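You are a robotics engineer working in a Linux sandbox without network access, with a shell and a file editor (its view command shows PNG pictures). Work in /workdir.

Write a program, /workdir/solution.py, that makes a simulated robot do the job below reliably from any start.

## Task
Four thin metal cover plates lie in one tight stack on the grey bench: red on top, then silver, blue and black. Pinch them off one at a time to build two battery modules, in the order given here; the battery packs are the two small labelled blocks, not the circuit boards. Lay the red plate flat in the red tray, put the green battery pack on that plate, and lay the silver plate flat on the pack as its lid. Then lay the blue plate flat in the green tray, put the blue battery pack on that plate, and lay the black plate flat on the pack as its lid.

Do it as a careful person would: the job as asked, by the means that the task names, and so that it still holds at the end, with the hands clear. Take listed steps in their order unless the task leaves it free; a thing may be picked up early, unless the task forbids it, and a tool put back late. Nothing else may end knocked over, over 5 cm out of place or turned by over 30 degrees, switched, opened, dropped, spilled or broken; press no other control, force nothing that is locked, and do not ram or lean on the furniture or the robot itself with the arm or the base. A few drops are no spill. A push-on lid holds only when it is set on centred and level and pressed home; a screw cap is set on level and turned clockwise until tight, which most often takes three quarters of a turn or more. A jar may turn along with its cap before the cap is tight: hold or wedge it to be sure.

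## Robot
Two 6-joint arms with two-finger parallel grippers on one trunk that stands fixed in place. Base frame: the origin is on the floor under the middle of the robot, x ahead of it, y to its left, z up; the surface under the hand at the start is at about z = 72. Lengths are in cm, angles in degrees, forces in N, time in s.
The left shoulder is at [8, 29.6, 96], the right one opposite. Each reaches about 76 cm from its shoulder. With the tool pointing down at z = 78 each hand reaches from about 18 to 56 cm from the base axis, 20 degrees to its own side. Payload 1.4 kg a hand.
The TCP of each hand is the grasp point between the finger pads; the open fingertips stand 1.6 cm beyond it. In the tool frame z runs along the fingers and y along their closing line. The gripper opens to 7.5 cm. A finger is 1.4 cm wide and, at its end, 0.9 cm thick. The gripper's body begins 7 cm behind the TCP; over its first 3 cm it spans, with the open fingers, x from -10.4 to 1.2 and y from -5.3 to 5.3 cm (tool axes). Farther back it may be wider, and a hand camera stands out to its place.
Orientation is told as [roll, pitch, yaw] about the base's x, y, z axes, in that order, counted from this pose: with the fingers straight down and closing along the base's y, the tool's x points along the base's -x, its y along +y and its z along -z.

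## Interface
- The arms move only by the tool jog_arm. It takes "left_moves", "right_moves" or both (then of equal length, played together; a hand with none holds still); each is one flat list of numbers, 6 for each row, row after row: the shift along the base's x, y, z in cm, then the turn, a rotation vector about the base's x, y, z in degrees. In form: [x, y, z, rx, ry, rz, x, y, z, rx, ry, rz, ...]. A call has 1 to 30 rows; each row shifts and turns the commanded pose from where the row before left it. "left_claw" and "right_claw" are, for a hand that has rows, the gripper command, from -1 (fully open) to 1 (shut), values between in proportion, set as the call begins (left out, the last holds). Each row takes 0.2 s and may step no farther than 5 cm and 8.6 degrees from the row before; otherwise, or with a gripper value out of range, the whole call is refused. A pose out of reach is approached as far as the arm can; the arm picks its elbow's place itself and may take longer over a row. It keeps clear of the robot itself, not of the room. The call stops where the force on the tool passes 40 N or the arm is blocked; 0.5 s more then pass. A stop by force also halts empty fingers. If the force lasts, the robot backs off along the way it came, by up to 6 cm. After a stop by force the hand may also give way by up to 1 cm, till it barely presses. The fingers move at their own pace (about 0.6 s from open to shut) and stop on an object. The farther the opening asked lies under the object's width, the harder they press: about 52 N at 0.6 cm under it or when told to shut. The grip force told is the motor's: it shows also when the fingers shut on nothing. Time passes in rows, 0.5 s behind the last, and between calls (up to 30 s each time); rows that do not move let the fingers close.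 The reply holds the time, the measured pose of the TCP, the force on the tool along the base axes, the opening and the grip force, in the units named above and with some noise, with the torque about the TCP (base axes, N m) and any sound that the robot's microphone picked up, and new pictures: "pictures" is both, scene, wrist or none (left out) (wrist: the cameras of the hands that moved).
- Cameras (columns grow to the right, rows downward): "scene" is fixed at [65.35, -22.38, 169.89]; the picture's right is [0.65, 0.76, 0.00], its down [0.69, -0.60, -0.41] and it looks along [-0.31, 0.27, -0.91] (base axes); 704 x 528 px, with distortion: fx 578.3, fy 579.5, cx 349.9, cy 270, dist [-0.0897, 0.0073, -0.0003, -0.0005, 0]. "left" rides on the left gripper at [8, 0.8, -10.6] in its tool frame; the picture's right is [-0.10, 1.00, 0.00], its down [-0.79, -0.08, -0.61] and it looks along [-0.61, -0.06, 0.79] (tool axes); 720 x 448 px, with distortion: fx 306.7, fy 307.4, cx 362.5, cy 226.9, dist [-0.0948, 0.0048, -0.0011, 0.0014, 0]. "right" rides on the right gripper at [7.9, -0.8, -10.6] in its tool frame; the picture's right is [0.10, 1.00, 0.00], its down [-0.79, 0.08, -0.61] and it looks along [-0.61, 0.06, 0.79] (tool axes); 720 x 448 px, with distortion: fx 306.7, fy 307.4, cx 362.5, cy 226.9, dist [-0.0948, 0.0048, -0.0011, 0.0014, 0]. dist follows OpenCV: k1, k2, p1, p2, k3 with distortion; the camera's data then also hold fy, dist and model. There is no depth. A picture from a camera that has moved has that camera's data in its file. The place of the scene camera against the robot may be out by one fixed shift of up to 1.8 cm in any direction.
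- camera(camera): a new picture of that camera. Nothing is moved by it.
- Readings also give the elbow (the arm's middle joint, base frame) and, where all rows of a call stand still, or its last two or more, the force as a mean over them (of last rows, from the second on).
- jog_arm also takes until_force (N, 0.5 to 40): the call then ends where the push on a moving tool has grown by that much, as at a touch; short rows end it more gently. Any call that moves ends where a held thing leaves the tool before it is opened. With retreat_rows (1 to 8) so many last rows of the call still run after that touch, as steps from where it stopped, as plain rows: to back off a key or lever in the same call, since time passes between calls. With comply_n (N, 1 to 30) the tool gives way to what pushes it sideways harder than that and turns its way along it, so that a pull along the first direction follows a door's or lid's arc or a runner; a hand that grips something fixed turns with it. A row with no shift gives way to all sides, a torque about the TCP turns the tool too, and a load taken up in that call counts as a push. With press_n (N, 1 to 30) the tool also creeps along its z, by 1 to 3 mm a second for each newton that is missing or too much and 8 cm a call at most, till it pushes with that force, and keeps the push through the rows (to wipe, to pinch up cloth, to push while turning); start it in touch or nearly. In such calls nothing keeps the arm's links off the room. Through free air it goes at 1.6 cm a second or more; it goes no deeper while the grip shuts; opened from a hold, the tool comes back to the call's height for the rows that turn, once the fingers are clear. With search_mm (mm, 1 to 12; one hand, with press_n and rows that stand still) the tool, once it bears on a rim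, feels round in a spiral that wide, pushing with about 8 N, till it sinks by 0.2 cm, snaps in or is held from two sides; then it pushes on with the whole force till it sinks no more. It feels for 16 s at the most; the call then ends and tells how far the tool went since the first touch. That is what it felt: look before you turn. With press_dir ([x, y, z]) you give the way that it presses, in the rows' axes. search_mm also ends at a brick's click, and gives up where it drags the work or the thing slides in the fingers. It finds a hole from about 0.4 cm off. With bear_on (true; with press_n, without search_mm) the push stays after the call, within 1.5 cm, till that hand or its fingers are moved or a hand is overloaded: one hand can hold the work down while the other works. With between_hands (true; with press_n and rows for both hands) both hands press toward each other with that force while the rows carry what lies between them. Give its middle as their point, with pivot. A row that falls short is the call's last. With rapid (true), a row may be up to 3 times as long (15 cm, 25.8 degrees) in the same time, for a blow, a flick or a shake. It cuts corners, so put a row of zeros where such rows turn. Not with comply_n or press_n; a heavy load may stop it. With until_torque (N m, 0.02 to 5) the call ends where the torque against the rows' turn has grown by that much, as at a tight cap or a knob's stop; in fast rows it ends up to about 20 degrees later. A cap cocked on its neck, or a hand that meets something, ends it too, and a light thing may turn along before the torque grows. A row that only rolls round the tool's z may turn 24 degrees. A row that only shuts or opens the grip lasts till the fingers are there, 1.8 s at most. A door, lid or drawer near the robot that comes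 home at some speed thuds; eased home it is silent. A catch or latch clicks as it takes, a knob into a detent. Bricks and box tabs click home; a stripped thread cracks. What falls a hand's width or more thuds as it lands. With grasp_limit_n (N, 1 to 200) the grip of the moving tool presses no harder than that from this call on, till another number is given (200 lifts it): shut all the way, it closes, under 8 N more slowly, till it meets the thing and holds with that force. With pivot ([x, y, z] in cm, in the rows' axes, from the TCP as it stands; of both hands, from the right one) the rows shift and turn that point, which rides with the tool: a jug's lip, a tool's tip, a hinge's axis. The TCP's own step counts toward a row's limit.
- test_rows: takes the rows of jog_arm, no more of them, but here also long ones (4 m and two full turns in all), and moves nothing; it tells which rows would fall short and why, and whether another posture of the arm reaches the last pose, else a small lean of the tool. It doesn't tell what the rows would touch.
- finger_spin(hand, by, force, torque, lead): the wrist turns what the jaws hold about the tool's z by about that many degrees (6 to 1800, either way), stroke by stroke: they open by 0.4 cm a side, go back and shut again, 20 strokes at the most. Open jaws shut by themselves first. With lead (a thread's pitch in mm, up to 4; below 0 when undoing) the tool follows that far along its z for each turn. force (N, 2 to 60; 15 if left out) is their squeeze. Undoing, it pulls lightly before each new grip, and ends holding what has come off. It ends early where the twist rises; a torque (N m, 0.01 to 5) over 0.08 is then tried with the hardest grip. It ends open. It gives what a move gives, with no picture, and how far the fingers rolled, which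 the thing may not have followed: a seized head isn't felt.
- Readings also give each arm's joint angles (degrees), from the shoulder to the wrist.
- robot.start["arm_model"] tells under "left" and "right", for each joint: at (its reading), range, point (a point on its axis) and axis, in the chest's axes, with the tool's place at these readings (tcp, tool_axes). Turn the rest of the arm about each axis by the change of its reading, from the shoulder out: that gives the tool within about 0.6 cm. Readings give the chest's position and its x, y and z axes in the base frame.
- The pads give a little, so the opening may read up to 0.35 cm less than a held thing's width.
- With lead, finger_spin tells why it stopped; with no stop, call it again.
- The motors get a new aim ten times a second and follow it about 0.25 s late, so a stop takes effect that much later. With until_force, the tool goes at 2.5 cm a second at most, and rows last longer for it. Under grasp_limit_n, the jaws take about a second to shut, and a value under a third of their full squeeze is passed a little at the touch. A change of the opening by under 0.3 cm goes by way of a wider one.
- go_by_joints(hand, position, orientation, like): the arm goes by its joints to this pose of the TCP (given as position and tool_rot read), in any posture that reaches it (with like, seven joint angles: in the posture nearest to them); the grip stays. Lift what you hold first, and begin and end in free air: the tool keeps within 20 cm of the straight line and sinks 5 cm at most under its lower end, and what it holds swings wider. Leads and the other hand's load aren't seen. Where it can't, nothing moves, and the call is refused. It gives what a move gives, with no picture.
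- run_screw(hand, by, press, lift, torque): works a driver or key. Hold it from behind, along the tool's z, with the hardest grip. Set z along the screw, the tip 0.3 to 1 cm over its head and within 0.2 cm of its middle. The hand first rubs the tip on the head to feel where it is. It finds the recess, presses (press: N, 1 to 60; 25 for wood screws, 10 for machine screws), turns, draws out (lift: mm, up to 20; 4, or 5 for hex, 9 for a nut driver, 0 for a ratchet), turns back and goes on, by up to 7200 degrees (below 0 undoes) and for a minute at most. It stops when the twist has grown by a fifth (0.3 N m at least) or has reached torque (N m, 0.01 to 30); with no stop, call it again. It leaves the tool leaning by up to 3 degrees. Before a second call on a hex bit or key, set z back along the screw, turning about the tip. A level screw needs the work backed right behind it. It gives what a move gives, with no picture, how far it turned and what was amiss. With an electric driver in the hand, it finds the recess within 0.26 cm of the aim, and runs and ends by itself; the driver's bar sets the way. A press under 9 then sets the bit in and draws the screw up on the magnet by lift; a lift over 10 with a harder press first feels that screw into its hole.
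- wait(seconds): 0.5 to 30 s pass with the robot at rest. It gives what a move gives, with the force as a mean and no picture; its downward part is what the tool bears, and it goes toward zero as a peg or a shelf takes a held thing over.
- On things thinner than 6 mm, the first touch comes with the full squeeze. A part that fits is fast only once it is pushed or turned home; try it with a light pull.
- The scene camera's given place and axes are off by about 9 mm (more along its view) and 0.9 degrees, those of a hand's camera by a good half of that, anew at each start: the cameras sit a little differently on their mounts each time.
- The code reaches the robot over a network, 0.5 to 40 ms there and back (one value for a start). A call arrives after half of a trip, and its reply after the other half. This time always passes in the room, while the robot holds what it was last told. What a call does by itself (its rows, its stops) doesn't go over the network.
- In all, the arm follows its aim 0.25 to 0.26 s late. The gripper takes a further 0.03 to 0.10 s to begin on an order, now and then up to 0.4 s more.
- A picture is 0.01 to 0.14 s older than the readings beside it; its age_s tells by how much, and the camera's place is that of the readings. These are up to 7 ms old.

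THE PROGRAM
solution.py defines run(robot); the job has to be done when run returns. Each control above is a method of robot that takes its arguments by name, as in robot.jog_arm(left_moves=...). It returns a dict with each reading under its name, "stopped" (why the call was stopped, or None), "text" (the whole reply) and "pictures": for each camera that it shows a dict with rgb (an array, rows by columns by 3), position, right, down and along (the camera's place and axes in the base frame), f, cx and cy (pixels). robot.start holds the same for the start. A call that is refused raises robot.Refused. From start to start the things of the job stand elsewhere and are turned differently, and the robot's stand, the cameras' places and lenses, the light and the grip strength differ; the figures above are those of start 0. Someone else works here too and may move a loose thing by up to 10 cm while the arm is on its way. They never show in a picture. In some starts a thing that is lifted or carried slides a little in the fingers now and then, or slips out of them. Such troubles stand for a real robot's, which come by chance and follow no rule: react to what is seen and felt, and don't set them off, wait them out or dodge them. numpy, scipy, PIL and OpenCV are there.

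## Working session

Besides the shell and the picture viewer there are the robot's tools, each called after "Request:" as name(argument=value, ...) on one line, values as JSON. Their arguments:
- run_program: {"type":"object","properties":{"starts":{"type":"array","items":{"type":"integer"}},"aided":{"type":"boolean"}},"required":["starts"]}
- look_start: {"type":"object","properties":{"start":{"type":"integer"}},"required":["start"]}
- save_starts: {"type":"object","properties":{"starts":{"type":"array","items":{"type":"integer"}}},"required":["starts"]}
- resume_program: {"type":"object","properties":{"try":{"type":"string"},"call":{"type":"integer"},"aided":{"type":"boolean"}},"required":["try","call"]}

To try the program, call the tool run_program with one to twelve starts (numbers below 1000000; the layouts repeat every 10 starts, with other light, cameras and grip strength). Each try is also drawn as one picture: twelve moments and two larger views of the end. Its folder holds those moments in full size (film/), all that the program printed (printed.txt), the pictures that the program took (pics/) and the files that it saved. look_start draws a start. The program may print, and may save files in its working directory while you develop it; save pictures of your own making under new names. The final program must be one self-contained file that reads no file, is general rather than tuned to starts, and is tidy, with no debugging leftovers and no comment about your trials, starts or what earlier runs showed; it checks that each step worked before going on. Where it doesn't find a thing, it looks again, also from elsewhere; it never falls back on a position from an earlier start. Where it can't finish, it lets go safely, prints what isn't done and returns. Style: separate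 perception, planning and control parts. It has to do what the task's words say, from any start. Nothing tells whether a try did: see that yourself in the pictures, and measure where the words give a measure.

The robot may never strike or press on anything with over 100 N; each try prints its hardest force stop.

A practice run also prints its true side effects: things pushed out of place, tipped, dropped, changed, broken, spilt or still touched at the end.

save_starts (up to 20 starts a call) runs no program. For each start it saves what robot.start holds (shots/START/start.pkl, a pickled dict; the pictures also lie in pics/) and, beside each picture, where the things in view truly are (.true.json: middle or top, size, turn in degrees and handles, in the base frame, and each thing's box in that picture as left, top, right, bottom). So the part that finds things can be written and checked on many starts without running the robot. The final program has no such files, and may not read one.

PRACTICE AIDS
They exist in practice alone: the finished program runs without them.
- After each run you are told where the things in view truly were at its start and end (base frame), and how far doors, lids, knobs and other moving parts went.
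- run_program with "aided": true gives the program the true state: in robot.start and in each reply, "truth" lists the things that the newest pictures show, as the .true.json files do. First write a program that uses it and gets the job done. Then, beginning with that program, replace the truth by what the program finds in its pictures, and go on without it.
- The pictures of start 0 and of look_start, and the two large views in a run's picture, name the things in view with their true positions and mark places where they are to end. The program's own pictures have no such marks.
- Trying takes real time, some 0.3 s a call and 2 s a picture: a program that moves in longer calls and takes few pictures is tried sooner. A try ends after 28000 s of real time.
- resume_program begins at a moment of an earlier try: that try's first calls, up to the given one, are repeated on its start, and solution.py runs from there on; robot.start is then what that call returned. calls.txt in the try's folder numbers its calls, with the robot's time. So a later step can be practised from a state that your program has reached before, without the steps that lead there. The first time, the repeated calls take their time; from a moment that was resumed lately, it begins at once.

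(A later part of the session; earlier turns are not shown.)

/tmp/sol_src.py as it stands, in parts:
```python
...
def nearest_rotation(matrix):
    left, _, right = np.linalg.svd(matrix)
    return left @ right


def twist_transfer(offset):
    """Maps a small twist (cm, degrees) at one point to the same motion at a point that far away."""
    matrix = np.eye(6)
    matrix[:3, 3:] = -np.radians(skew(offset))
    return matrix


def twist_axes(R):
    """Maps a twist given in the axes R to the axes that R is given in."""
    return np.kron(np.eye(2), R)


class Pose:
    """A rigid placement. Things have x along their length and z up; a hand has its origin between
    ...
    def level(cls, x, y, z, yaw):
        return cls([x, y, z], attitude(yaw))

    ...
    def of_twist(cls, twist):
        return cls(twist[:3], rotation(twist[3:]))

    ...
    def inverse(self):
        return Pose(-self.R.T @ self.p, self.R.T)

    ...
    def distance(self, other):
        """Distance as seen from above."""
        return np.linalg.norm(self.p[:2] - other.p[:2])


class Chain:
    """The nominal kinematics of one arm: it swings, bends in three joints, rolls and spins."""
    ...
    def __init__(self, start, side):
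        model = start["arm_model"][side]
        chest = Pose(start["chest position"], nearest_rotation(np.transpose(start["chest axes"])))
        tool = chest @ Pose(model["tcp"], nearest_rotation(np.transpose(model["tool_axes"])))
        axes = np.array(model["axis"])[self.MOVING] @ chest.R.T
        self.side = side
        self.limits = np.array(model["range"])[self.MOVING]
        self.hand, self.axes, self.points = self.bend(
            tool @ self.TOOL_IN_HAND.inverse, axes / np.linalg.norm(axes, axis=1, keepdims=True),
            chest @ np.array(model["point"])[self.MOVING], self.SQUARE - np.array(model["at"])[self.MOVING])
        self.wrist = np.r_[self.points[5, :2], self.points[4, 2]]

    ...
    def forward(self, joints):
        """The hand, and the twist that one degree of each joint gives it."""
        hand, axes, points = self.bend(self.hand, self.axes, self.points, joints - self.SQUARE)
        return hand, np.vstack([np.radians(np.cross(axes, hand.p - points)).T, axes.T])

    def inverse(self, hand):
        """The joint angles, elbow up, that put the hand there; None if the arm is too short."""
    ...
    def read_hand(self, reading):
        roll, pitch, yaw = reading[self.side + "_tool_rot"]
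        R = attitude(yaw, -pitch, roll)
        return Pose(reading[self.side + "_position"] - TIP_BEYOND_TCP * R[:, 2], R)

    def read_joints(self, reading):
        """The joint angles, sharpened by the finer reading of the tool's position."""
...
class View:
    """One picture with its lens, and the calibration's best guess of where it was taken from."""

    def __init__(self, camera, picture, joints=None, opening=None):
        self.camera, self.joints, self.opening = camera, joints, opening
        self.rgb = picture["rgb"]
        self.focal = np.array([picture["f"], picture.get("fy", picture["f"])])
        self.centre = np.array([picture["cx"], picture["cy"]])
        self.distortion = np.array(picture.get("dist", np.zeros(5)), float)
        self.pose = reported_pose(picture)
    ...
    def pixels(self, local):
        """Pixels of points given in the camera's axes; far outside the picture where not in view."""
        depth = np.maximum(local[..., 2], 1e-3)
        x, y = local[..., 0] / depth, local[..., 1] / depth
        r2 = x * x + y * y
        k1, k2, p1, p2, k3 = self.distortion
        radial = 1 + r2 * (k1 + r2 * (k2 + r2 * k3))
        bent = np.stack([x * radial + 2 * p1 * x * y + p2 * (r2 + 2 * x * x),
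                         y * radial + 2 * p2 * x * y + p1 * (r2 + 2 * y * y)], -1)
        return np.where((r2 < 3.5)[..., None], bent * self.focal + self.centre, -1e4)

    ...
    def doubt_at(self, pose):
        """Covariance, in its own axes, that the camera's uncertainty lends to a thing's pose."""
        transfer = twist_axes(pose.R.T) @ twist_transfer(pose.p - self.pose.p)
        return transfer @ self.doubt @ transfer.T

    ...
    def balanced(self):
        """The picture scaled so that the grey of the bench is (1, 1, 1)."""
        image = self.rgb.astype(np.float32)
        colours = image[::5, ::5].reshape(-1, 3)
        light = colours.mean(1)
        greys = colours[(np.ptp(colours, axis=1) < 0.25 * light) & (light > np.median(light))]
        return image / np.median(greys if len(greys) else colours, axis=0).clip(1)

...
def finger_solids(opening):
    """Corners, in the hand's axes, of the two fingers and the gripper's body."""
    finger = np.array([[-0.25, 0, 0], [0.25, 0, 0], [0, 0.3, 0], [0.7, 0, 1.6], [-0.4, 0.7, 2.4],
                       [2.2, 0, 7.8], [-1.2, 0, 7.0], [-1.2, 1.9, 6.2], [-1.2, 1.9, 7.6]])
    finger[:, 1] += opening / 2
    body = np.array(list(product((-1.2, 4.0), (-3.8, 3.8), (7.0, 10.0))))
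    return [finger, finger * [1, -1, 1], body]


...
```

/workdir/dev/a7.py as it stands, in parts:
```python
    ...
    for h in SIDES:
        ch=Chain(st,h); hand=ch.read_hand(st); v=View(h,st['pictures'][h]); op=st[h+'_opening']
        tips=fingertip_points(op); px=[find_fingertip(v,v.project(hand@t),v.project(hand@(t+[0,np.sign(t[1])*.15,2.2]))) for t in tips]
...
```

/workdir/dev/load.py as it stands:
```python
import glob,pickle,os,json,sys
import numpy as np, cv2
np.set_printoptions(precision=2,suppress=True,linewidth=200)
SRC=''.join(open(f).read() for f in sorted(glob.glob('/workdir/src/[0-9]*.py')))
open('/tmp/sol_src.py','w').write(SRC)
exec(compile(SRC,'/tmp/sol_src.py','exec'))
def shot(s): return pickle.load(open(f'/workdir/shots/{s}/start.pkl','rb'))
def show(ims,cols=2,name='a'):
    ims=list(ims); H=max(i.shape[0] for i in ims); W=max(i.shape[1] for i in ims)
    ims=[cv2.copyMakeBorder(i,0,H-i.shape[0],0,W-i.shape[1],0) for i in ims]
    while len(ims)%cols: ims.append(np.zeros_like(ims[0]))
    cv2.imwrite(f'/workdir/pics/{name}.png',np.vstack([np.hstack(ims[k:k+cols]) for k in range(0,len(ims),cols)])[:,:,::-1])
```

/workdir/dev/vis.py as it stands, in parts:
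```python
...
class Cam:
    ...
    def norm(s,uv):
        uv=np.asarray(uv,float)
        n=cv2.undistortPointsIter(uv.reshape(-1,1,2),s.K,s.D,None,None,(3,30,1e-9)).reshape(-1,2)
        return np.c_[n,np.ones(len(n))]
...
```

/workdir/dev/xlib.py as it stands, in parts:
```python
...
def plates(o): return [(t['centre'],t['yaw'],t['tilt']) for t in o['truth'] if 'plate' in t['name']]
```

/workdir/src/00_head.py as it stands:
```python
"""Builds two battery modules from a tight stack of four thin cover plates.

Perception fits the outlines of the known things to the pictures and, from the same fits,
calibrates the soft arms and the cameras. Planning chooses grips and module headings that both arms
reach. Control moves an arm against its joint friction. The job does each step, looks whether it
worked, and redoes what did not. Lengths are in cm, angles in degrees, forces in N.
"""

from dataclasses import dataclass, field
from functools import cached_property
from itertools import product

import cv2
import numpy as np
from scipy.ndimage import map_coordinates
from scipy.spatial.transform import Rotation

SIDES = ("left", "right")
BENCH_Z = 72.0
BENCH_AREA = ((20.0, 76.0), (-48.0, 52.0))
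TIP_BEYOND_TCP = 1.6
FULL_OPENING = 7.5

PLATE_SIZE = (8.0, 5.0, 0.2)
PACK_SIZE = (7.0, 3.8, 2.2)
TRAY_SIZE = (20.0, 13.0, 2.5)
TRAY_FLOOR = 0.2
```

```bash
cd /workdir/src; cat > 20_views.py <<'E'


# ---------------------------------------------------------------------------
# Perception: pictures
# ---------------------------------------------------------------------------

class View:
    """One picture with its lens, and the calibration's best guess of where it was taken from."""

    COLOUR_THRESHOLD = {"red": 0.3, "green": 0.15, "blue": 0.24}

    def __init__(self, camera, picture, joints=None):
        self.camera, self.joints = camera, joints
        self.focal = np.array([picture["f"], picture.get("fy", picture["f"])])
        self.centre = np.array([picture["cx"], picture["cy"]])
        self.distortion = np.array(picture.get("dist", np.zeros(5)), float)
        self.pose = reported_pose(picture)
        self.doubt = np.zeros((6, 6))
        self.image = white_balanced(picture["rgb"])
        self.hidden = np.zeros(self.image.shape[:2], np.uint8)

    def pixels(self, local):
        """Pixels of points given in the camera's axes; far outside the picture where not in view."""
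        depth = np.maximum(local[..., 2], 1e-3)
        x, y = local[..., 0] / depth, local[..., 1] / depth
        r2 = x * x + y * y
        k1, k2, p1, p2, k3 = self.distortion
        radial = 1 + r2 * (k1 + r2 * (k2 + r2 * k3))
        bent = np.stack([x * radial + 2 * p1 * x * y + p2 * (r2 + 2 * x * x),
                         y * radial + 2 * p2 * x * y + p1 * (r2 + 2 * y * y)], -1)
        return np.where((r2 < 3.5)[..., None], bent * self.focal + self.centre, -1e4)

    def project(self, points):
        return self.pixels(self.pose.inverse @ points)

    def doubt_at(self, pose):
        """Covariance, in its own axes, that the camera's uncertainty lends to a thing's pose."""
        transfer = twist_axes(pose.R.T) @ twist_transfer(pose.p - self.pose.p)
        return transfer @ self.doubt @ transfer.T

    def behind(self, solids, margin):
        """A copy of the view that these convex solids, widened by a margin in pixels, block."""
        view = copy(self)
        view.hidden = self.hidden.copy()
        for corners in solids:
            local = self.pose.inverse @ corners
            if local[:, 2].max() > 0:
                local[:, 2] = np.maximum(local[:, 2], 0.56 * np.linalg.norm(local[:, :2], axis=1) + 1e-3)
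                hull = cv2.convexHull(np.round(self.pixels(local)).astype(np.int32))
                cv2.fillConvexPoly(view.hidden, hull, 1)
                cv2.polylines(view.hidden, [hull], True, 1, 2 * int(margin) + 1)
        return view

    def colours(self, pixels):
        """Colours at a grid of pixels; not a number outside the picture and where it is blocked."""
        where = pixels.astype(np.float32)
        colours = cv2.remap(self.image, where, None, cv2.INTER_LINEAR, borderValue=(np.nan,) * 3)
        colours[cv2.remap(self.hidden, where, None, cv2.INTER_NEAREST) > 0] = np.nan
        return colours


def reported_pose(picture):
    axes = np.transpose([picture["right"], picture["down"], picture["along"]])
    return Pose(picture["position"], nearest_rotation(axes))


def white_balanced(rgb):
    """The picture scaled so that the grey of the bench is (1, 1, 1)."""
    image = rgb.astype(np.float32)
    colours = image[::5, ::5].reshape(-1, 3)
    light = colours.mean(1)
    greys = colours[(np.ptp(colours, axis=1) < 0.25 * light) & (light > np.percentile(light, 60))]
    return image / np.median(greys if len(greys) else colours, axis=0).clip(1)


def chroma(colours, name):
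    red, green, blue = np.moveaxis(colours, -1, 0)
    if name == "red":
        return red - np.maximum(green, blue)
    if name == "green":
        return green - np.maximum(np.maximum(red, 2.5 * red - 1.5 * blue), 1.4 * blue - 0.4 * green)
    return blue - np.maximum(red, 2 * green - blue)


def purity(colours, name):
    """Above 1 where the colours pass as the named one."""
    return chroma(colours, name) / (View.COLOUR_THRESHOLD[name] * (colours.mean(-1) + 0.06))


def hand_solids(opening):
    """Corners, in the hand's axes, of the two fingers and the gripper's body."""
    finger = np.array([[-0.4, 0, 0], [0.25, 0, 0], [-0.4, 0.3, 0], [0.8, 0, 1.6], [-0.5, 0.7, 2.4],
                       [2.6, 0, 8.0], [-1.3, 0, 7.0], [-1.3, 2.0, 6.4], [-0.6, 2.0, 8.6]])
    finger[:, 1] += opening / 2
    body = np.array(list(product((-1.2, 4.0), (-4.0, 4.0), (7.6, 11.0))))
    return [finger, finger * [1, -1, 1], body]
E
cat > 30_outlines.py <<'E'


# ---------------------------------------------------------------------------
# Perception: finding a thing in a picture and fitting its outline
# ---------------------------------------------------------------------------

def ring(length, width, radius, height, shift=0.0):
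    """Corners of a level rectangle with rounded corners."""
    angles = np.radians(np.linspace(0, 90, 4) + np.arange(0, 360, 90)[:, None])
    x = np.array([[1], [-1], [-1], [1]]) * (length / 2 - radius) + radius * np.cos(angles)
    y = np.array([[1], [1], [-1], [-1]]) * (width / 2 - radius) + radius * np.sin(angles)
    return np.c_[x.ravel() + shift, y.ravel(), np.full(x.size, height)]


class Profiles:
    """Colours along lines that cross an outline from within, in steps of half a pixel."""

    PADDING = 4

    def __init__(self, view, pixels, normals, reach):
        steps = np.arange(-2 * (reach + self.PADDING), 2 * (reach + self.PADDING) + 1) / 2
        self.colours = view.colours(pixels[:, None] + normals[:, None] * steps[:, None])
        self.offsets = self.at(steps[None], 0)[0]

    def at(self, values, shift):
        """For each place on the lines, the value that many pixels farther out."""
        first = int(2 * (self.PADDING + shift))
        return values[:, first:values.shape[1] - 4 * self.PADDING + first]

    def drop(self, values):
        return self.at(values, -1) - self.at(values, 1)


def colour_edge(profiles, colour):
    """Strength of the edge at which a colour ends, and where such an edge is plausible."""
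    values, pure = chroma(profiles.colours, colour), purity(profiles.colours, colour)
    plausible = (profiles.at(pure, -3) > 1) & (profiles.at(values, 3) < 0.35 * profiles.at(values, -3))
    return profiles.drop(values), plausible & (profiles.drop(values) > 0.025)


def face_edge(profiles, colour):
    """The same for the edge between a plate's coated face and its bare rim."""
    white = profiles.colours.min(-1)
    plausible = profiles.at(purity(profiles.colours, colour), -3) > 1
    return -profiles.drop(white), plausible & (profiles.drop(white) < -0.08)


@dataclass(frozen=True, eq=False)
class Shape:
    """A kind of thing: its size, the corners of its body, and the convex contours that show."""

    size: tuple
    body: np.ndarray
    contours: tuple


TRAY_BODY = np.vstack([ring(19.67, 12.67, 0.9, 0.0), ring(20.0, 13.0, 1.0, 2.2)])
PACK_BODY = np.vstack([ring(6.9, 3.7, 0.3, 0.1), ring(6.9, 3.7, 0.3, 2.1)])
PLATE_BODY = np.vstack([ring(8.0, 5.0, 0.05, 0.0), ring(8.0, 5.0, 0.05, 0.2)])
TRAY = Shape((20.0, 13.0, 2.5), TRAY_BODY, ((TRAY_BODY, colour_edge),))
PACK = Shape((7.0, 3.8, 2.2), PACK_BODY, ((PACK_BODY, colour_edge),))
PLATE = Shape((8.0, 5.0, 0.2), PLATE_BODY, ((ring(7.7, 4.75, 0.05, 0.2), face_edge),))


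def outline(view, pose, corners, spacing=3.0):
    """Evenly spaced points on the outline of a convex solid: in its own axes, as pixels, and normals."""
    local = view.pose.inverse @ pose @ corners
    if local[:, 2].min() < 1:
        return np.zeros((0, 3)), np.zeros((0, 2)), np.zeros((0, 2))
    flat = local[:, :2] / local[:, 2:]
    first = cv2.convexHull(flat.astype(np.float32), returnPoints=False)[:, 0]
    last = np.roll(first, -1)
    ends = np.r_[0, np.cumsum(np.linalg.norm(flat[first] - flat[last], axis=1))]
    count = int(np.clip(ends[-1] * view.focal[0] / spacing, 40, 200))
    along = np.interp((np.arange(count) + 0.5) / count * ends[-1], ends, np.arange(len(ends)))
    first, last, share = first[along.astype(int)], last[along.astype(int)], along % 1
    share = share * local[first, 2] / (share * local[first, 2] + (1 - share) * local[last, 2])
    runs = corners[last] - corners[first]
    points = corners[first] + share[:, None] * runs
    pixels = view.project(pose @ points)
    tangents = view.project(pose @ (points + 1e-3 * runs)) - pixels
    tangents /= np.linalg.norm(tangents, axis=1, keepdims=True) + 1e-12
    return points, pixels, np.c_[tangents[:, 1], -tangents[:, 0]]


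def find_edges(view, pixels, normals, cue, colour, reach):
    """How far out along each normal the edge lies (not a number if nowhere), and which are in view."""
    profiles = Profiles(view, pixels, normals, reach)
    strength, plausible = cue(profiles, colour)
    score = np.where(plausible, strength, 0) * np.exp(-0.5 * (profiles.offsets / reach) ** 2)
    rows = np.arange(len(pixels))
    best = np.clip(np.nan_to_num(score).argmax(1), 1, len(profiles.offsets) - 2)
    before, peak, after = (strength[rows, best + step] for step in (-1, 0, 1))
    fraction = np.clip(0.5 * (after - before) / np.maximum(2 * peak - before - after, 1e-6), -1, 1)
    offsets = np.where(score[rows, best] > 0, profiles.offsets[best] + fraction / 2, np.nan)
    middle = profiles.colours.shape[1] // 2
    return offsets, np.isfinite(profiles.colours[:, middle - 6:middle + 7, 0]).all(1)


@dataclass
class Sighting:
    """A fitted outline. For a twist t of the pose, |matrix @ t - misfit| tells how ill it would fit."""

    pose: Pose
    in_camera: Pose
    matrix: np.ndarray
    misfit: np.ndarray
    visible: float
    support: float
    surprise: float


def fit_outline(view, shape, colour, guess, covariance):
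    """Moves a guessed pose, as far as its covariance allows, until the contours lie on the edges."""
    prior = np.linalg.inv(covariance)
    twist, ceiling = np.zeros(6), 45
    for _ in range(8):
        pose = guess @ Pose.of_twist(twist)
        slopes, offsets, visible = [], [], []
        for corners, cue in shape.contours:
            points, pixels, normals = outline(view, pose, corners)
            if not len(points):
                return None
            moved = [view.project(pose @ Pose.of_twist(step) @ points) for step in 0.01 * np.eye(6)]
            slopes.append(np.einsum("knc,nc->nk", (moved - pixels) / 0.01, normals))
            spread = np.sqrt(np.median(np.einsum("nk,kl,nl->n", slopes[-1], covariance, slopes[-1])))
            reach = int(np.clip(2 * spread, 3, ceiling))
            found, seen = find_edges(view, pixels, normals, cue, colour, reach)
            offsets.append(found)
            visible.append(seen)
        slopes, offsets, visible = np.vstack(slopes), np.concatenate(offsets), np.concatenate(visible)
        found = np.isfinite(offsets)
        if found.sum() < 12:
            return None
        slopes, offsets, step = slopes[found], offsets[found], np.zeros(6)
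        scale = max(0.5, reach / 4)
        for _ in range(5):
            weights = 24 / len(found) / (scale ** 2 + (offsets - slopes @ step) ** 2)
            step = np.linalg.solve(slopes.T * weights @ slopes + prior,
                                   slopes.T * weights @ offsets - prior @ twist)
        twist += step
        ceiling = max(3, int(0.62 * reach))
    pose, misfit = guess @ Pose.of_twist(twist), offsets - slopes @ step
    blur_bias = np.r_[np.sqrt(weights), 1 / 0.4]
    system = np.vstack([np.c_[slopes, misfit] * np.sqrt(weights)[:, None], np.zeros(7)])
    reduced = np.linalg.qr(np.c_[blur_bias, system], mode="r")[1:7, 1:]
    support = np.count_nonzero((np.abs(misfit) < 1.3) & visible[found]) / max(visible.sum(), 1)
    return Sighting(pose, view.pose.inverse @ pose, reduced[:, :6], reduced[:, 6],
                    visible.mean(), support, twist @ prior @ twist)


def box(x, y, length, width):
    return (np.abs(x) < length / 2) & (np.abs(y) < width / 2)


def pattern(shape, x, y):
    """Weights over a top view whose sum is 1 where a thing of this shape shows its colour."""
    length, width, _ = shape.size
    inside = box(x, y, length - 0.5, width - 0.5)
    around = box(x, y, length + 2.4, width + 2.4) & ~box(x, y, length + 0.8, width + 0.8)
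    parts = [(0.6, inside), (-0.4, around)]
    if shape is PACK:
        label = box(x, y, 3.4, 2.4)
        parts = [(0.45, inside & ~box(x, y, 4.6, 3.0)), (-0.3, label), (-0.25, around)]
    return sum(weight * region / region.sum() for weight, region in parts).astype(np.float32)


def search(view, shape, colour, height, area, count=3):
    """The likeliest poses of a thing whose underside lies at that height within an area of the bench."""
    cell = 0.5 if shape is TRAY else 0.25
    radius = np.hypot(*shape.size[:2]) / 2 + 2
    xs, ys = (np.arange(low - radius, high + radius, cell) for low, high in area)
    grid = np.dstack([*np.meshgrid(xs, ys), np.full((len(ys), len(xs)), height + shape.size[2] * 0.7)])
    feature = np.nan_to_num(np.clip(2 * (purity(view.colours(view.project(grid)), colour) - 1), -1, 1))
    half = int(radius / cell)
    u, v = np.meshgrid(*[np.arange(-half, half + 1) * cell] * 2)
    yaws = np.arange(0, 180, 10)
    scores = np.array([cv2.filter2D(feature, -1, pattern(shape, c * u + s * v, c * v - s * u))
                       for c, s in zip(np.cos(np.radians(yaws)), np.sin(np.radians(yaws)))])
    scores, grid = scores[:, half:-half, half:-half], grid[half:-half, half:-half]
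    poses = []
    for _ in range(count):
        yaw, row, column = np.unravel_index(scores.argmax(), scores.shape)
        if scores[yaw, row, column] < 0.3:
            break
        poses.append(Pose.level(*grid[row, column, :2], height, yaws[yaw]))
        poses[-1].score = scores[yaw, row, column]
        scores[:, np.linalg.norm(grid - grid[row, column], axis=2) < 0.6 * shape.size[1]] = 0
    return poses
E
python - <<'E'
s=open('00_head.py').read()
s=s.replace('''from dataclasses import dataclass, field
from functools import cached_property
''','''from copy import copy
from dataclasses import dataclass, field
''').replace('from scipy.ndimage import map_coordinates\n','')
s=s.replace('''PLATE_SIZE = (8.0, 5.0, 0.2)
PACK_SIZE = (7.0, 3.8, 2.2)
TRAY_SIZE = (20.0, 13.0, 2.5)
''','')
open('00_head.py','w').write(s)
E
cd ../dev; cat > b3.py <<'E'
from load import *
import time
def draw(im,v,shape,pose,col=(255,255,0)):
    for c,_ in shape.contours:
        for p in outline(v,pose,c)[1]:
            if 0<=p[0]<im.shape[1]-1 and 0<=p[1]<im.shape[0]-1: im[int(p[1]+.5),int(p[0]+.5)]=col
ims=[]
for s in range(20):
    st=shot(s); v=View('scene',st['pictures']['scene']); v.doubt=np.diag([1,1,1,.8,.8,.8])**2
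    T=json.load(open(f'../shots/{s}/pics/000_scene.true.json'))['things']
    out=[]; im=st['pictures']['scene']['rgb'].copy(); t0=time.time()
    packs=[t for t in T if t['name']=='battery pack']
    for shape,col,z,tr in ((TRAY,'red',72,[t for t in T if t['name'].startswith('red rew')]),(TRAY,'green',72,[t for t in T if t['name'].startswith('green pass')]),(PACK,'green',72,packs),(PACK,'blue',72,packs),(PLATE,'red',72.6,[t for t in T if 'plate' in t['name']])):
        o=[]
        for g in search(v,shape,col,z,BENCH_AREA):
            f=fit_outline(v,shape,col,g,np.diag([.4,.4,.1,1,1,6])**2)
            e=min([np.linalg.norm(np.array(t['centre'])[:2]-g.p[:2]) for t in tr]+[99])
            o.append(('*' if e<4 else '')+'%.2f/%s'%(g.score,'%.2f'%f.support if f else '-'))
            if f: draw(im,v,shape,f.pose)
        out.append(' '.join(o))
    print(s,' | '.join(out),'%.1fs'%(time.time()-t0)); ims.append(im)
show(ims[:4])
E
python b3.py
```

```text
0 *0.97/1.00 0.38/0.35 0.36/0.35 | *1.00/1.00 0.40/0.35 0.39/0.36 | *0.96/1.00 0.49/0.58 0.46/- | *0.96/0.90 0.45/- 0.44/- | *1.00/1.00 0.64/0.49 0.64/0.43 1.6s
1 *0.99/1.00 0.39/0.34 0.37/0.34 | *0.75/0.76 0.35/0.36 | *0.85/0.88 0.44/0.33 0.44/0.13 | *0.97/0.98 0.46/0.30 0.40/- | *1.00/0.97 0.65/0.40 0.65/0.44 1.8s
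2 *0.92/0.85 0.35/0.23 0.35/0.31 | *0.99/1.00 0.39/0.36 0.38/0.35 | 0.56/0.57 *0.50/0.38 0.47/0.25 | *0.91/1.00 0.45/- 0.42/- | *1.00/1.00 0.65/0.50 0.64/0.45 1.6s
3 *0.61/0.50 | *0.84/0.63 0.34/0.29 0.32/0.26 | *0.62/0.62 0.57/0.38 0.46/0.31 | *0.90/1.00 0.46/0.30 0.41/- | *1.00/1.00 0.72/0.42 0.64/0.45 1.6s
4 *0.94/0.97 0.40/0.35 0.38/0.33 | *0.97/0.58 0.39/0.21 0.38/0.21 | *0.66/0.53 0.62/0.70 *0.45/- | *0.82/0.97 0.43/- 0.42/- | *1.00/1.00 0.64/0.42 0.64/0.47 1.6s
5 *0.97/0.84 0.38/0.36 0.36/0.36 | *0.96/0.75 0.41/0.33 0.38/0.28 | *0.88/0.90 0.55/0.44 0.45/- | *0.53/0.70 0.43/- 0.43/- | *1.00/1.00 0.65/0.46 0.64/0.47 1.6s
6 *0.96/0.80 0.42/0.36 0.38/0.34 | *0.85/0.76 0.37/0.32 0.37/0.32 | *0.85/1.00 0.59/0.38 0.48/- | *0.86/0.97 0.43/- 0.42/- | *1.00/1.00 0.64/0.46 0.64/0.36 1.5s
7 *0.97/0.99 0.40/0.35 0.39/0.31 | *0.97/1.00 0.40/0.32 0.39/0.35 | *0.72/0.67 0.52/0.15 0.43/- | *0.97/0.87 0.46/0.17 0.45/0.18 | *1.00/1.00 0.65/0.36 0.65/0.48 1.5s
8 *0.91/1.00 0.35/0.37 0.32/0.35 | *0.88/1.00 0.34/0.36 0.33/0.36 | *0.71/0.85 0.65/0.70 0.44/0.23 | *0.79/1.00 *0.40/- 0.40/- | *1.00/1.00 0.64/0.45 0.64/0.45 1.5s
9 *1.00/1.00 0.39/0.36 0.39/0.35 | *0.66/0.70 0.35/0.28 | *0.92/0.97 0.57/0.70 0.47/0.20 | *1.00/1.00 *0.45/0.33 0.44/- | *1.00/1.00 0.65/0.50 0.64/0.36 1.3s
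10 *0.98/1.00 0.37/0.34 0.37/0.35 | *0.88/0.81 0.36/0.34 | *0.97/0.98 0.56/0.61 0.46/- | *0.97/1.00 0.45/0.28 0.43/- | *1.00/1.00 0.64/0.52 0.64/0.50 1.3s
11 *0.67/0.63 0.34/0.24 | *0.83/0.62 0.42/0.30 | *0.85/1.00 0.56/0.57 0.47/- | *0.98/1.00 0.46/0.28 0.42/- | *0.83/0.76 0.81/0.47 0.68/0.46 1.5s
12 *0.94/0.90 0.39/0.33 0.36/0.27 | *1.00/1.00 0.39/0.36 0.36/0.34 | *0.77/0.70 0.62/0.68 0.46/- | *0.83/0.90 0.44/- 0.44/- | *1.00/1.00 0.65/0.45 0.64/0.42 1.6s
13 *0.65/0.48 0.32/0.06 | *0.62/0.50 0.39/0.33 | *0.84/0.82 0.56/0.30 0.49/0.12 | *0.92/1.00 *0.44/- 0.43/- | *1.00/1.00 0.70/0.42 0.64/0.50 1.6s
14 *0.85/0.75 0.33/0.35 | *0.92/0.85 0.36/0.34 0.32/0.33 | *0.97/0.95 0.54/0.62 0.46/- | *0.90/1.00 0.45/0.33 0.41/- | *1.00/1.00 0.71/0.40 0.65/0.46 1.4s
15 *0.86/0.80 0.36/0.37 0.33/0.36 | *0.88/0.60 0.39/0.34 0.36/0.27 | *0.93/1.00 0.65/0.57 0.45/- | *0.76/1.00 *0.42/- 0.41/- | *1.00/1.00 0.65/0.47 0.64/0.47 1.7s
16 *0.94/0.52 0.40/0.27 0.38/0.23 | *0.86/0.70 0.37/0.32 0.36/0.28 | *0.86/1.00 0.56/0.42 0.47/- | *0.85/1.00 0.43/- 0.42/- | *1.00/1.00 0.64/0.44 0.64/0.50 1.6s
17 *0.95/0.86 0.40/0.31 0.34/0.25 | *0.51/0.10 | 0.57/0.50 0.44/- 0.42/- | *0.99/1.00 0.46/- 0.45/- | *1.00/1.00 0.67/0.48 0.64/0.48 1.5s
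18 *0.97/1.00 0.38/0.35 0.35/0.35 | *0.89/0.97 0.37/0.35 0.36/0.31 | 0.57/0.54 *0.51/0.42 0.45/0.28 | *0.83/0.97 0.41/- 0.40/- | *1.00/1.00 0.64/0.45 0.64/0.44 1.5s
19 *0.93/1.00 0.38/0.34 0.38/0.31 | *0.36/0.63 | *0.91/0.95 0.57/0.20 0.56/0.31 | *1.00/1.00 0.46/0.29 0.43/0.21 | *1.00/1.00 0.64/0.48 0.64/0.50 1.3s
```

```bash
cd /workdir/src; cat > 40_calibration.py <<'E'


# ---------------------------------------------------------------------------
# Perception: calibrating the arms and cameras from the fitted outlines
# ---------------------------------------------------------------------------

class Unknowns:
    """A block of errors to be estimated, with the spread that they have beforehand."""

    def __init__(self, spread):
        self.spread = np.array(spread, float)
        self.errors = np.zeros(len(spread))
        self.index = None


class Landmark(Unknowns):
    """The pose of a thing for as long as it stays put."""

    def __init__(self, anchor, spread):
        super().__init__(spread)
        self.anchor = anchor

    @property
    def pose(self):
        return self.anchor @ Pose.of_twist(self.errors)


class SceneCameraModel(Unknowns):
    def __init__(self, picture):
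        super().__init__([1.0, 1.0, 1.0, 0.8, 0.8, 0.8])
        self.nominal = reported_pose(picture)

    def camera(self, _joints):
        """The camera's pose, and the twist that each error gives it."""
        return self.nominal @ Pose.of_twist(self.errors), twist_axes(self.nominal.R)


class ArmModel(Unknowns):
    """Where a hand and its camera truly are: the joints are offset and sag, the mounts are off."""

    JOINTS, STAND, MOUNT = slice(0, 9), slice(9, 15), slice(15, 21)

    def __init__(self, start, side):
        offsets, sag = [1.0, 1.5, 1.5, 4.0, 1.5, 3.0], [0.6, 0.6, 0.6]
        stand, mount = [2.0, 1.0, 1.0, 1.2, 1.2, 1.2], [0.3, 0.3, 0.3, 0.35, 0.35, 0.35]
        super().__init__(offsets + sag + stand + mount)
        self.chain = Chain(start, side)
        self.shoulder = Pose(self.chain.points[0])
        self.nominal_mount = self.chain.read_hand(start).inverse @ reported_pose(start["pictures"][side])

    @property
    def stand(self):
        return self.shoulder @ Pose.of_twist(self.errors[self.STAND]) @ self.shoulder.inverse

    @property
    def mount(self):
        return self.nominal_mount @ Pose.of_twist(self.errors[self.MOUNT])

    def deflection(self, joints):
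        """Maps the joints' errors to the angles by which the joints stand off their readings."""
        levers = self.chain.forward(joints)[1][2]
        return np.c_[np.eye(6), np.diag(levers)[:, 1:4]]

    def hand(self, joints):
        return self.stand @ self.chain.forward(joints + self.deflection(joints) @ self.errors[self.JOINTS])[0]

    def camera(self, joints):
        """The camera's pose, and the twist that each error gives it."""
        deflection, stand = self.deflection(joints), self.stand
        hand, jacobian = self.chain.forward(joints + deflection @ self.errors[self.JOINTS])
        hand = stand @ hand
        camera = hand @ self.mount
        by_joints = twist_transfer(camera.p - hand.p) @ twist_axes(stand.R) @ jacobian @ deflection
        return camera, np.c_[by_joints, twist_transfer(camera.p - self.shoulder.p), twist_axes(camera.R)]

    def joints_for(self, hand):
        """The joint readings at which the hand is truly there; None if the arm is too short."""
        angles = self.chain.inverse(self.stand.inverse @ hand)
        if angles is None:
            return None
        unsagged = angles - self.errors[:6]
        return angles - self.deflection(unsagged) @ self.errors[self.JOINTS]


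@dataclass
class Observation:
    model: Unknowns
    joints: np.ndarray
    landmark: Landmark
    in_camera: Pose
    matrix: np.ndarray
    misfit: np.ndarray


class Calibration:
    """A robust least-squares estimate of all camera, arm and landmark errors from all sightings."""

    PLAY = np.diag([0.06, 0.06, 0.06, 0.15, 0.15, 0.15]) ** 2

    def __init__(self, start):
        self.blocks, self.observations, self.covariance = [], [], np.zeros((0, 0))
        self.models = {side: self.include(ArmModel(start, side)) for side in SIDES}
        self.models["scene"] = self.include(SceneCameraModel(start["pictures"]["scene"]))

    def include(self, block):
        block.index = len(self.covariance) + np.arange(len(block.spread))
        self.blocks.append(block)
        self.covariance = block_diag(self.covariance, np.diag(block.spread ** 2))
        return block

    def place(self, view):
        """Gives a view the present estimate of its camera's pose."""
        model = self.models[view.camera]
        view.pose, jacobian = model.camera(view.joints)
        view.doubt = jacobian @ self.covariance[np.ix_(model.index, model.index)] @ jacobian.T + self.PLAY

    @staticmethod
    def leverage(camera, pose):
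        """Maps a twist of the camera to the twist by which a thing seems to move."""
        return -twist_axes(pose.R.T) @ twist_transfer(pose.p - camera.p)

    def linearise(self, model, joints, landmark):
        """The landmark's pose in the camera's axes, its change with the errors, and their indices."""
        camera, jacobian = model.camera(joints)
        pose = landmark.pose
        slopes = np.c_[self.leverage(camera, pose) @ jacobian, np.eye(6)]
        return camera.inverse @ pose, slopes, np.r_[model.index, landmark.index]

    def doubt(self, view, landmark):
        """Covariance of the pose in which the landmark should show in this view."""
        _, slopes, index = self.linearise(self.models[view.camera], view.joints, landmark)
        leverage = self.leverage(view.pose, landmark.pose)
        return slopes @ self.covariance[np.ix_(index, index)] @ slopes.T + leverage @ self.PLAY @ leverage.T

    def add(self, view, landmark, sighting):
        play = sighting.matrix @ self.leverage(view.pose, sighting.pose)
        whiten = np.linalg.inv(np.linalg.cholesky(np.eye(6) + play @ self.PLAY @ play.T))
        self.observations.append(Observation(self.models[view.camera], view.joints, landmark,
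                                             sighting.in_camera, whiten @ sighting.matrix,
                                             whiten @ sighting.misfit))
        self.improve(trusted=self.observations[-1])
        self.improve()
        self.place(view)

    def improve(self, trusted=None):
        """One Gauss-Newton step in which ill-fitting observations, but for a trusted one, count little."""
        prior = 1 / np.concatenate([block.spread for block in self.blocks]) ** 2
        information = np.diag(prior)
        gradient = prior * np.concatenate([block.errors for block in self.blocks])
        for seen in self.observations:
            in_camera, slopes, index = self.linearise(seen.model, seen.joints, seen.landmark)
            residual = seen.matrix @ (seen.in_camera.inverse @ in_camera).twist - seen.misfit
            slopes = seen.matrix @ slopes
            weight = 1 if seen is trusted else 1 / (1 + residual @ residual / 12)
            information[np.ix_(index, index)] += weight * slopes.T @ slopes
            gradient[index] += weight * slopes.T @ residual
        self.covariance = np.linalg.inv(information)
        step = self.covariance @ gradient
        for block in self.blocks:
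            block.errors = block.errors - step[block.index]
E
sed -i 's/^from scipy.spatial.transform import Rotation/from scipy.linalg import block_diag\nfrom scipy.spatial.transform import Rotation/' 00_head.py
cat > 50_world.py <<'E'


# ---------------------------------------------------------------------------
# Perception: what lies where
# ---------------------------------------------------------------------------

@dataclass(eq=False)
class Thing:
    name: str
    shape: Shape
    colour: str
    landmark: Landmark = None
    support: "Thing" = None

    @property
    def pose(self):
        return self.landmark.pose

    @property
    def surface(self):
        """Height at which something laid on or in it comes to rest."""
        return self.landmark.anchor.p[2] + (TRAY_FLOOR if self.shape is TRAY else self.shape.size[2])


class World:
    RESTING = [20.0, 20.0, 0.03, 0.2, 0.2, 60.0]
    SEARCHED = np.diag([1 / 0.5, 1 / 0.5, 0, 0, 0, 1 / 6.0]) ** 2

    def __init__(self, start):
        self.calibration = Calibration(start)
        self.trays = {colour: Thing(colour + " tray", TRAY, colour) for colour in ("red", "green")}
        self.packs = {colour: Thing(colour + " pack", PACK, colour) for colour in ("green", "blue")}
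        self.plates = {colour: Thing(colour + " plate", PLATE, colour)
                       for colour in ("red", "silver", "blue", "black")}

    def put(self, thing, pose, spread=None):
        thing.landmark = self.calibration.include(Landmark(pose, spread or self.RESTING))

    def track(self, view, thing):
        return fit_outline(view, thing.shape, thing.colour, thing.pose, self.calibration.doubt(view, thing.landmark))

    def seek(self, view, thing, height, area):
        fits = []
        for guess in search(view, thing.shape, thing.colour, height, area):
            loose = view.doubt_at(guess) + np.diag(self.RESTING) ** 2
            fits.append(fit_outline(view, thing.shape, thing.colour, guess, np.linalg.inv(np.linalg.inv(loose) + self.SEARCHED)))
        return max(filter(None, fits), key=lambda f: f.support * f.visible ** .3, default=None)
E
cd ../dev; cat >> load.py <<'E'
def draw(im,v,shape,pose,col=(255,255,0)):
    for c,_ in shape.contours:
        for p in outline(v,pose,c)[1]:
            if 0<=p[0]<im.shape[1]-1 and 0<=p[1]<im.shape[0]-1: im[int(p[1]+.5),int(p[0]+.5)]=col
E
cat > b4.py <<'E'
from load import *
import time
s=sys.argv[1]
L=pickle.load(open(f'/workdir/runs/004_start{s}/log.pkl','rb')); st=L[0][2]
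W=World(st); C=W.calibration; things=[*W.trays.values(),*W.packs.values(),W.plates['red']]
H=lambda t:72.6 if t.shape is PLATE else 72
v=View('scene',L[2][2]['pictures']['scene']); C.place(v)
for t in things:
    f=W.seek(v,t,H(t),BENCH_AREA)
    if f and f.support>.72: W.put(t,Pose.level(*f.pose.p[:2],H(t),f.pose.yaw)); C.add(v,t.landmark,f)
    else: print('no',t.name)
n={'left':0,'right':0}; ims=[]
for i,(tag,k,o) in enumerate(L):
    if tag!='survey': continue
    h=[c for c in o['pictures']][0]; m=C.models[h]; q=m.chain.read_joints(o); v=View(h,o['pictures'][h],q); C.place(v); n[h]+=1
    v=v.behind([m.hand(q)@S for S in hand_solids(o[h+'_opening'])],14 if n[h]<4 else 6); out=[]; t0=time.time(); im=o['pictures'][h]['rgb'].copy(); im[v.hidden>0,0]+=50
    for t in sorted(things,key=lambda t:(t.shape is not TRAY,t.pose.distance(m.hand(q)) if t.landmark else 0)):
        if not t.landmark or t.pose.distance(v.pose)>30: continue
        f=W.track(v,t)
        if f is None: continue
        ok=f.support>.7 and f.visible>.3 and f.surprise<25
        if f.visible>.3: out.append('%s%s %.2f %.2f s%.0f d%.2f'%('' if ok else 'X',t.name[0]+t.name.split()[1][:2],f.visible,f.support,f.surprise,f.pose.distance(t.pose)))
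        if ok: C.add(v,t.landmark,f)
        draw(im,v,t.shape,f.pose)
    ims.append(im)
    if n[h]<9: print(h[0],n[h],' | '.join(out),'%.1f'%(time.time()-t0))
    if n[h] in (3,5,8,18): print('   mount',m.errors[m.MOUNT],np.sqrt(np.diag(C.covariance))[m.index][m.MOUNT])
for h in SIDES: print(C.models[h].errors)
r=[]
for seen in C.observations:
    ic,_,_=C.linearise(seen.model,seen.joints,seen.landmark); res=seen.matrix@(seen.in_camera.inverse@ic).twist-seen.misfit; r.append(res@res)
print(np.percentile(r,[10,50,90,100]),len(r))
show([ims[0],ims[5],ims[18],ims[25]])
E
python b4.py 7
```

```text
r 1 gtr 0.61 0.93 s2 d0.97 | rtr 0.84 0.87 s0 d0.04 0.1
r 2 gtr 0.83 0.83 s3 d0.44 | rpl 1.00 1.00 s2 d0.19 0.1
r 3 gtr 0.73 0.82 s1 d0.40 | rpl 0.66 1.00 s0 d0.08 0.1
   mount [ 0.01 -0.06 -0.21 -0.2   0.06 -0.03] [0.2  0.24 0.21 0.26 0.29 0.33]
r 4 gtr 0.63 0.94 s3 d0.33 | rtr 0.65 0.88 s0 d0.09 | rpl 0.67 0.98 s2 d0.13 | Xgpa 0.82 0.60 s1 d0.39 0.2
r 5 gtr 0.83 0.72 s1 d0.09 | rpl 0.91 1.00 s1 d0.05 0.2
   mount [-0.1   0.07 -0.13 -0.34  0.1   0.05] [0.14 0.17 0.16 0.23 0.26 0.3 ]
r 6 rtr 0.53 0.99 s2 d0.17 | gtr 0.68 0.86 s1 d0.07 | Xgpa 1.00 0.52 s2 d0.44 0.2
r 7 gtr 0.61 0.78 s3 d0.18 | rpl 0.89 1.00 s1 d0.06 0.2
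r 8 gtr 0.82 0.84 s1 d0.08 | rpl 1.00 1.00 s1 d0.06 0.2
   mount [-0.1   0.12 -0.14 -0.34  0.03 -0.01] [0.12 0.14 0.13 0.2  0.24 0.29]
   mount [-0.14  0.1  -0.2  -0.34  0.09  0.05] [0.09 0.11 0.1  0.14 0.23 0.28]
l 1 gtr 0.78 0.94 s4 d1.90 | rtr 0.51 1.00 s1 d0.17 0.3
l 2 gtr 0.81 0.85 s1 d0.07 0.2
l 3 rtr 0.85 0.96 s3 d0.42 | gtr 0.82 0.98 s1 d0.10 | Xgpa 0.85 0.53 s1 d0.42 0.4
   mount [ 0.13 -0.19 -0.1  -0.07 -0.02 -0.1 ] [0.14 0.22 0.22 0.23 0.28 0.31]
l 4 rtr 0.96 0.99 s5 d0.23 | gpa 0.46 0.99 s3 d0.26 | Xbpa 1.00 0.51 s1 d0.35 0.4
l 5 rtr 0.81 1.00 s1 d0.12 | gpa 0.66 1.00 s3 d0.22 | Xbpa 1.00 0.52 s1 d0.35 0.4
   mount [ 0.1  -0.29  0.13  0.06 -0.01 -0.08] [0.12 0.2  0.17 0.22 0.26 0.3 ]
l 6 rtr 0.39 1.00 s0 d0.07 | gtr 0.89 0.94 s2 d0.12 0.4
l 7 gtr 0.75 0.85 s2 d0.12 | rtr 0.47 1.00 s1 d0.08 0.4
l 8 rtr 0.78 0.97 s8 d0.24 | Xgpa 0.60 0.68 s6 d0.20 0.2
   mount [ 0.08 -0.14  0.09  0.13  0.09  0.01] [0.11 0.16 0.16 0.17 0.24 0.29]
   mount [ 0.1  -0.24  0.13  0.17  0.07 -0.01] [0.09 0.11 0.1  0.13 0.22 0.28]
[-0.37  0.46  0.18 -6.24 -0.17  1.53 -0.57  0.11  0.08 -3.16 -0.15 -0.11  0.31 -1.07  0.54  0.1  -0.24  0.13  0.17  0.07 -0.01]
[ 0.04  0.06  0.39  1.2  -0.97 -4.16 -0.6  -0.15 -0.1   0.36  0.2  -0.52 -0.02 -1.01  0.06 -0.14  0.1  -0.19 -0.33  0.08  0.04]
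[0.34 1.36 4.08 8.39] 81
```

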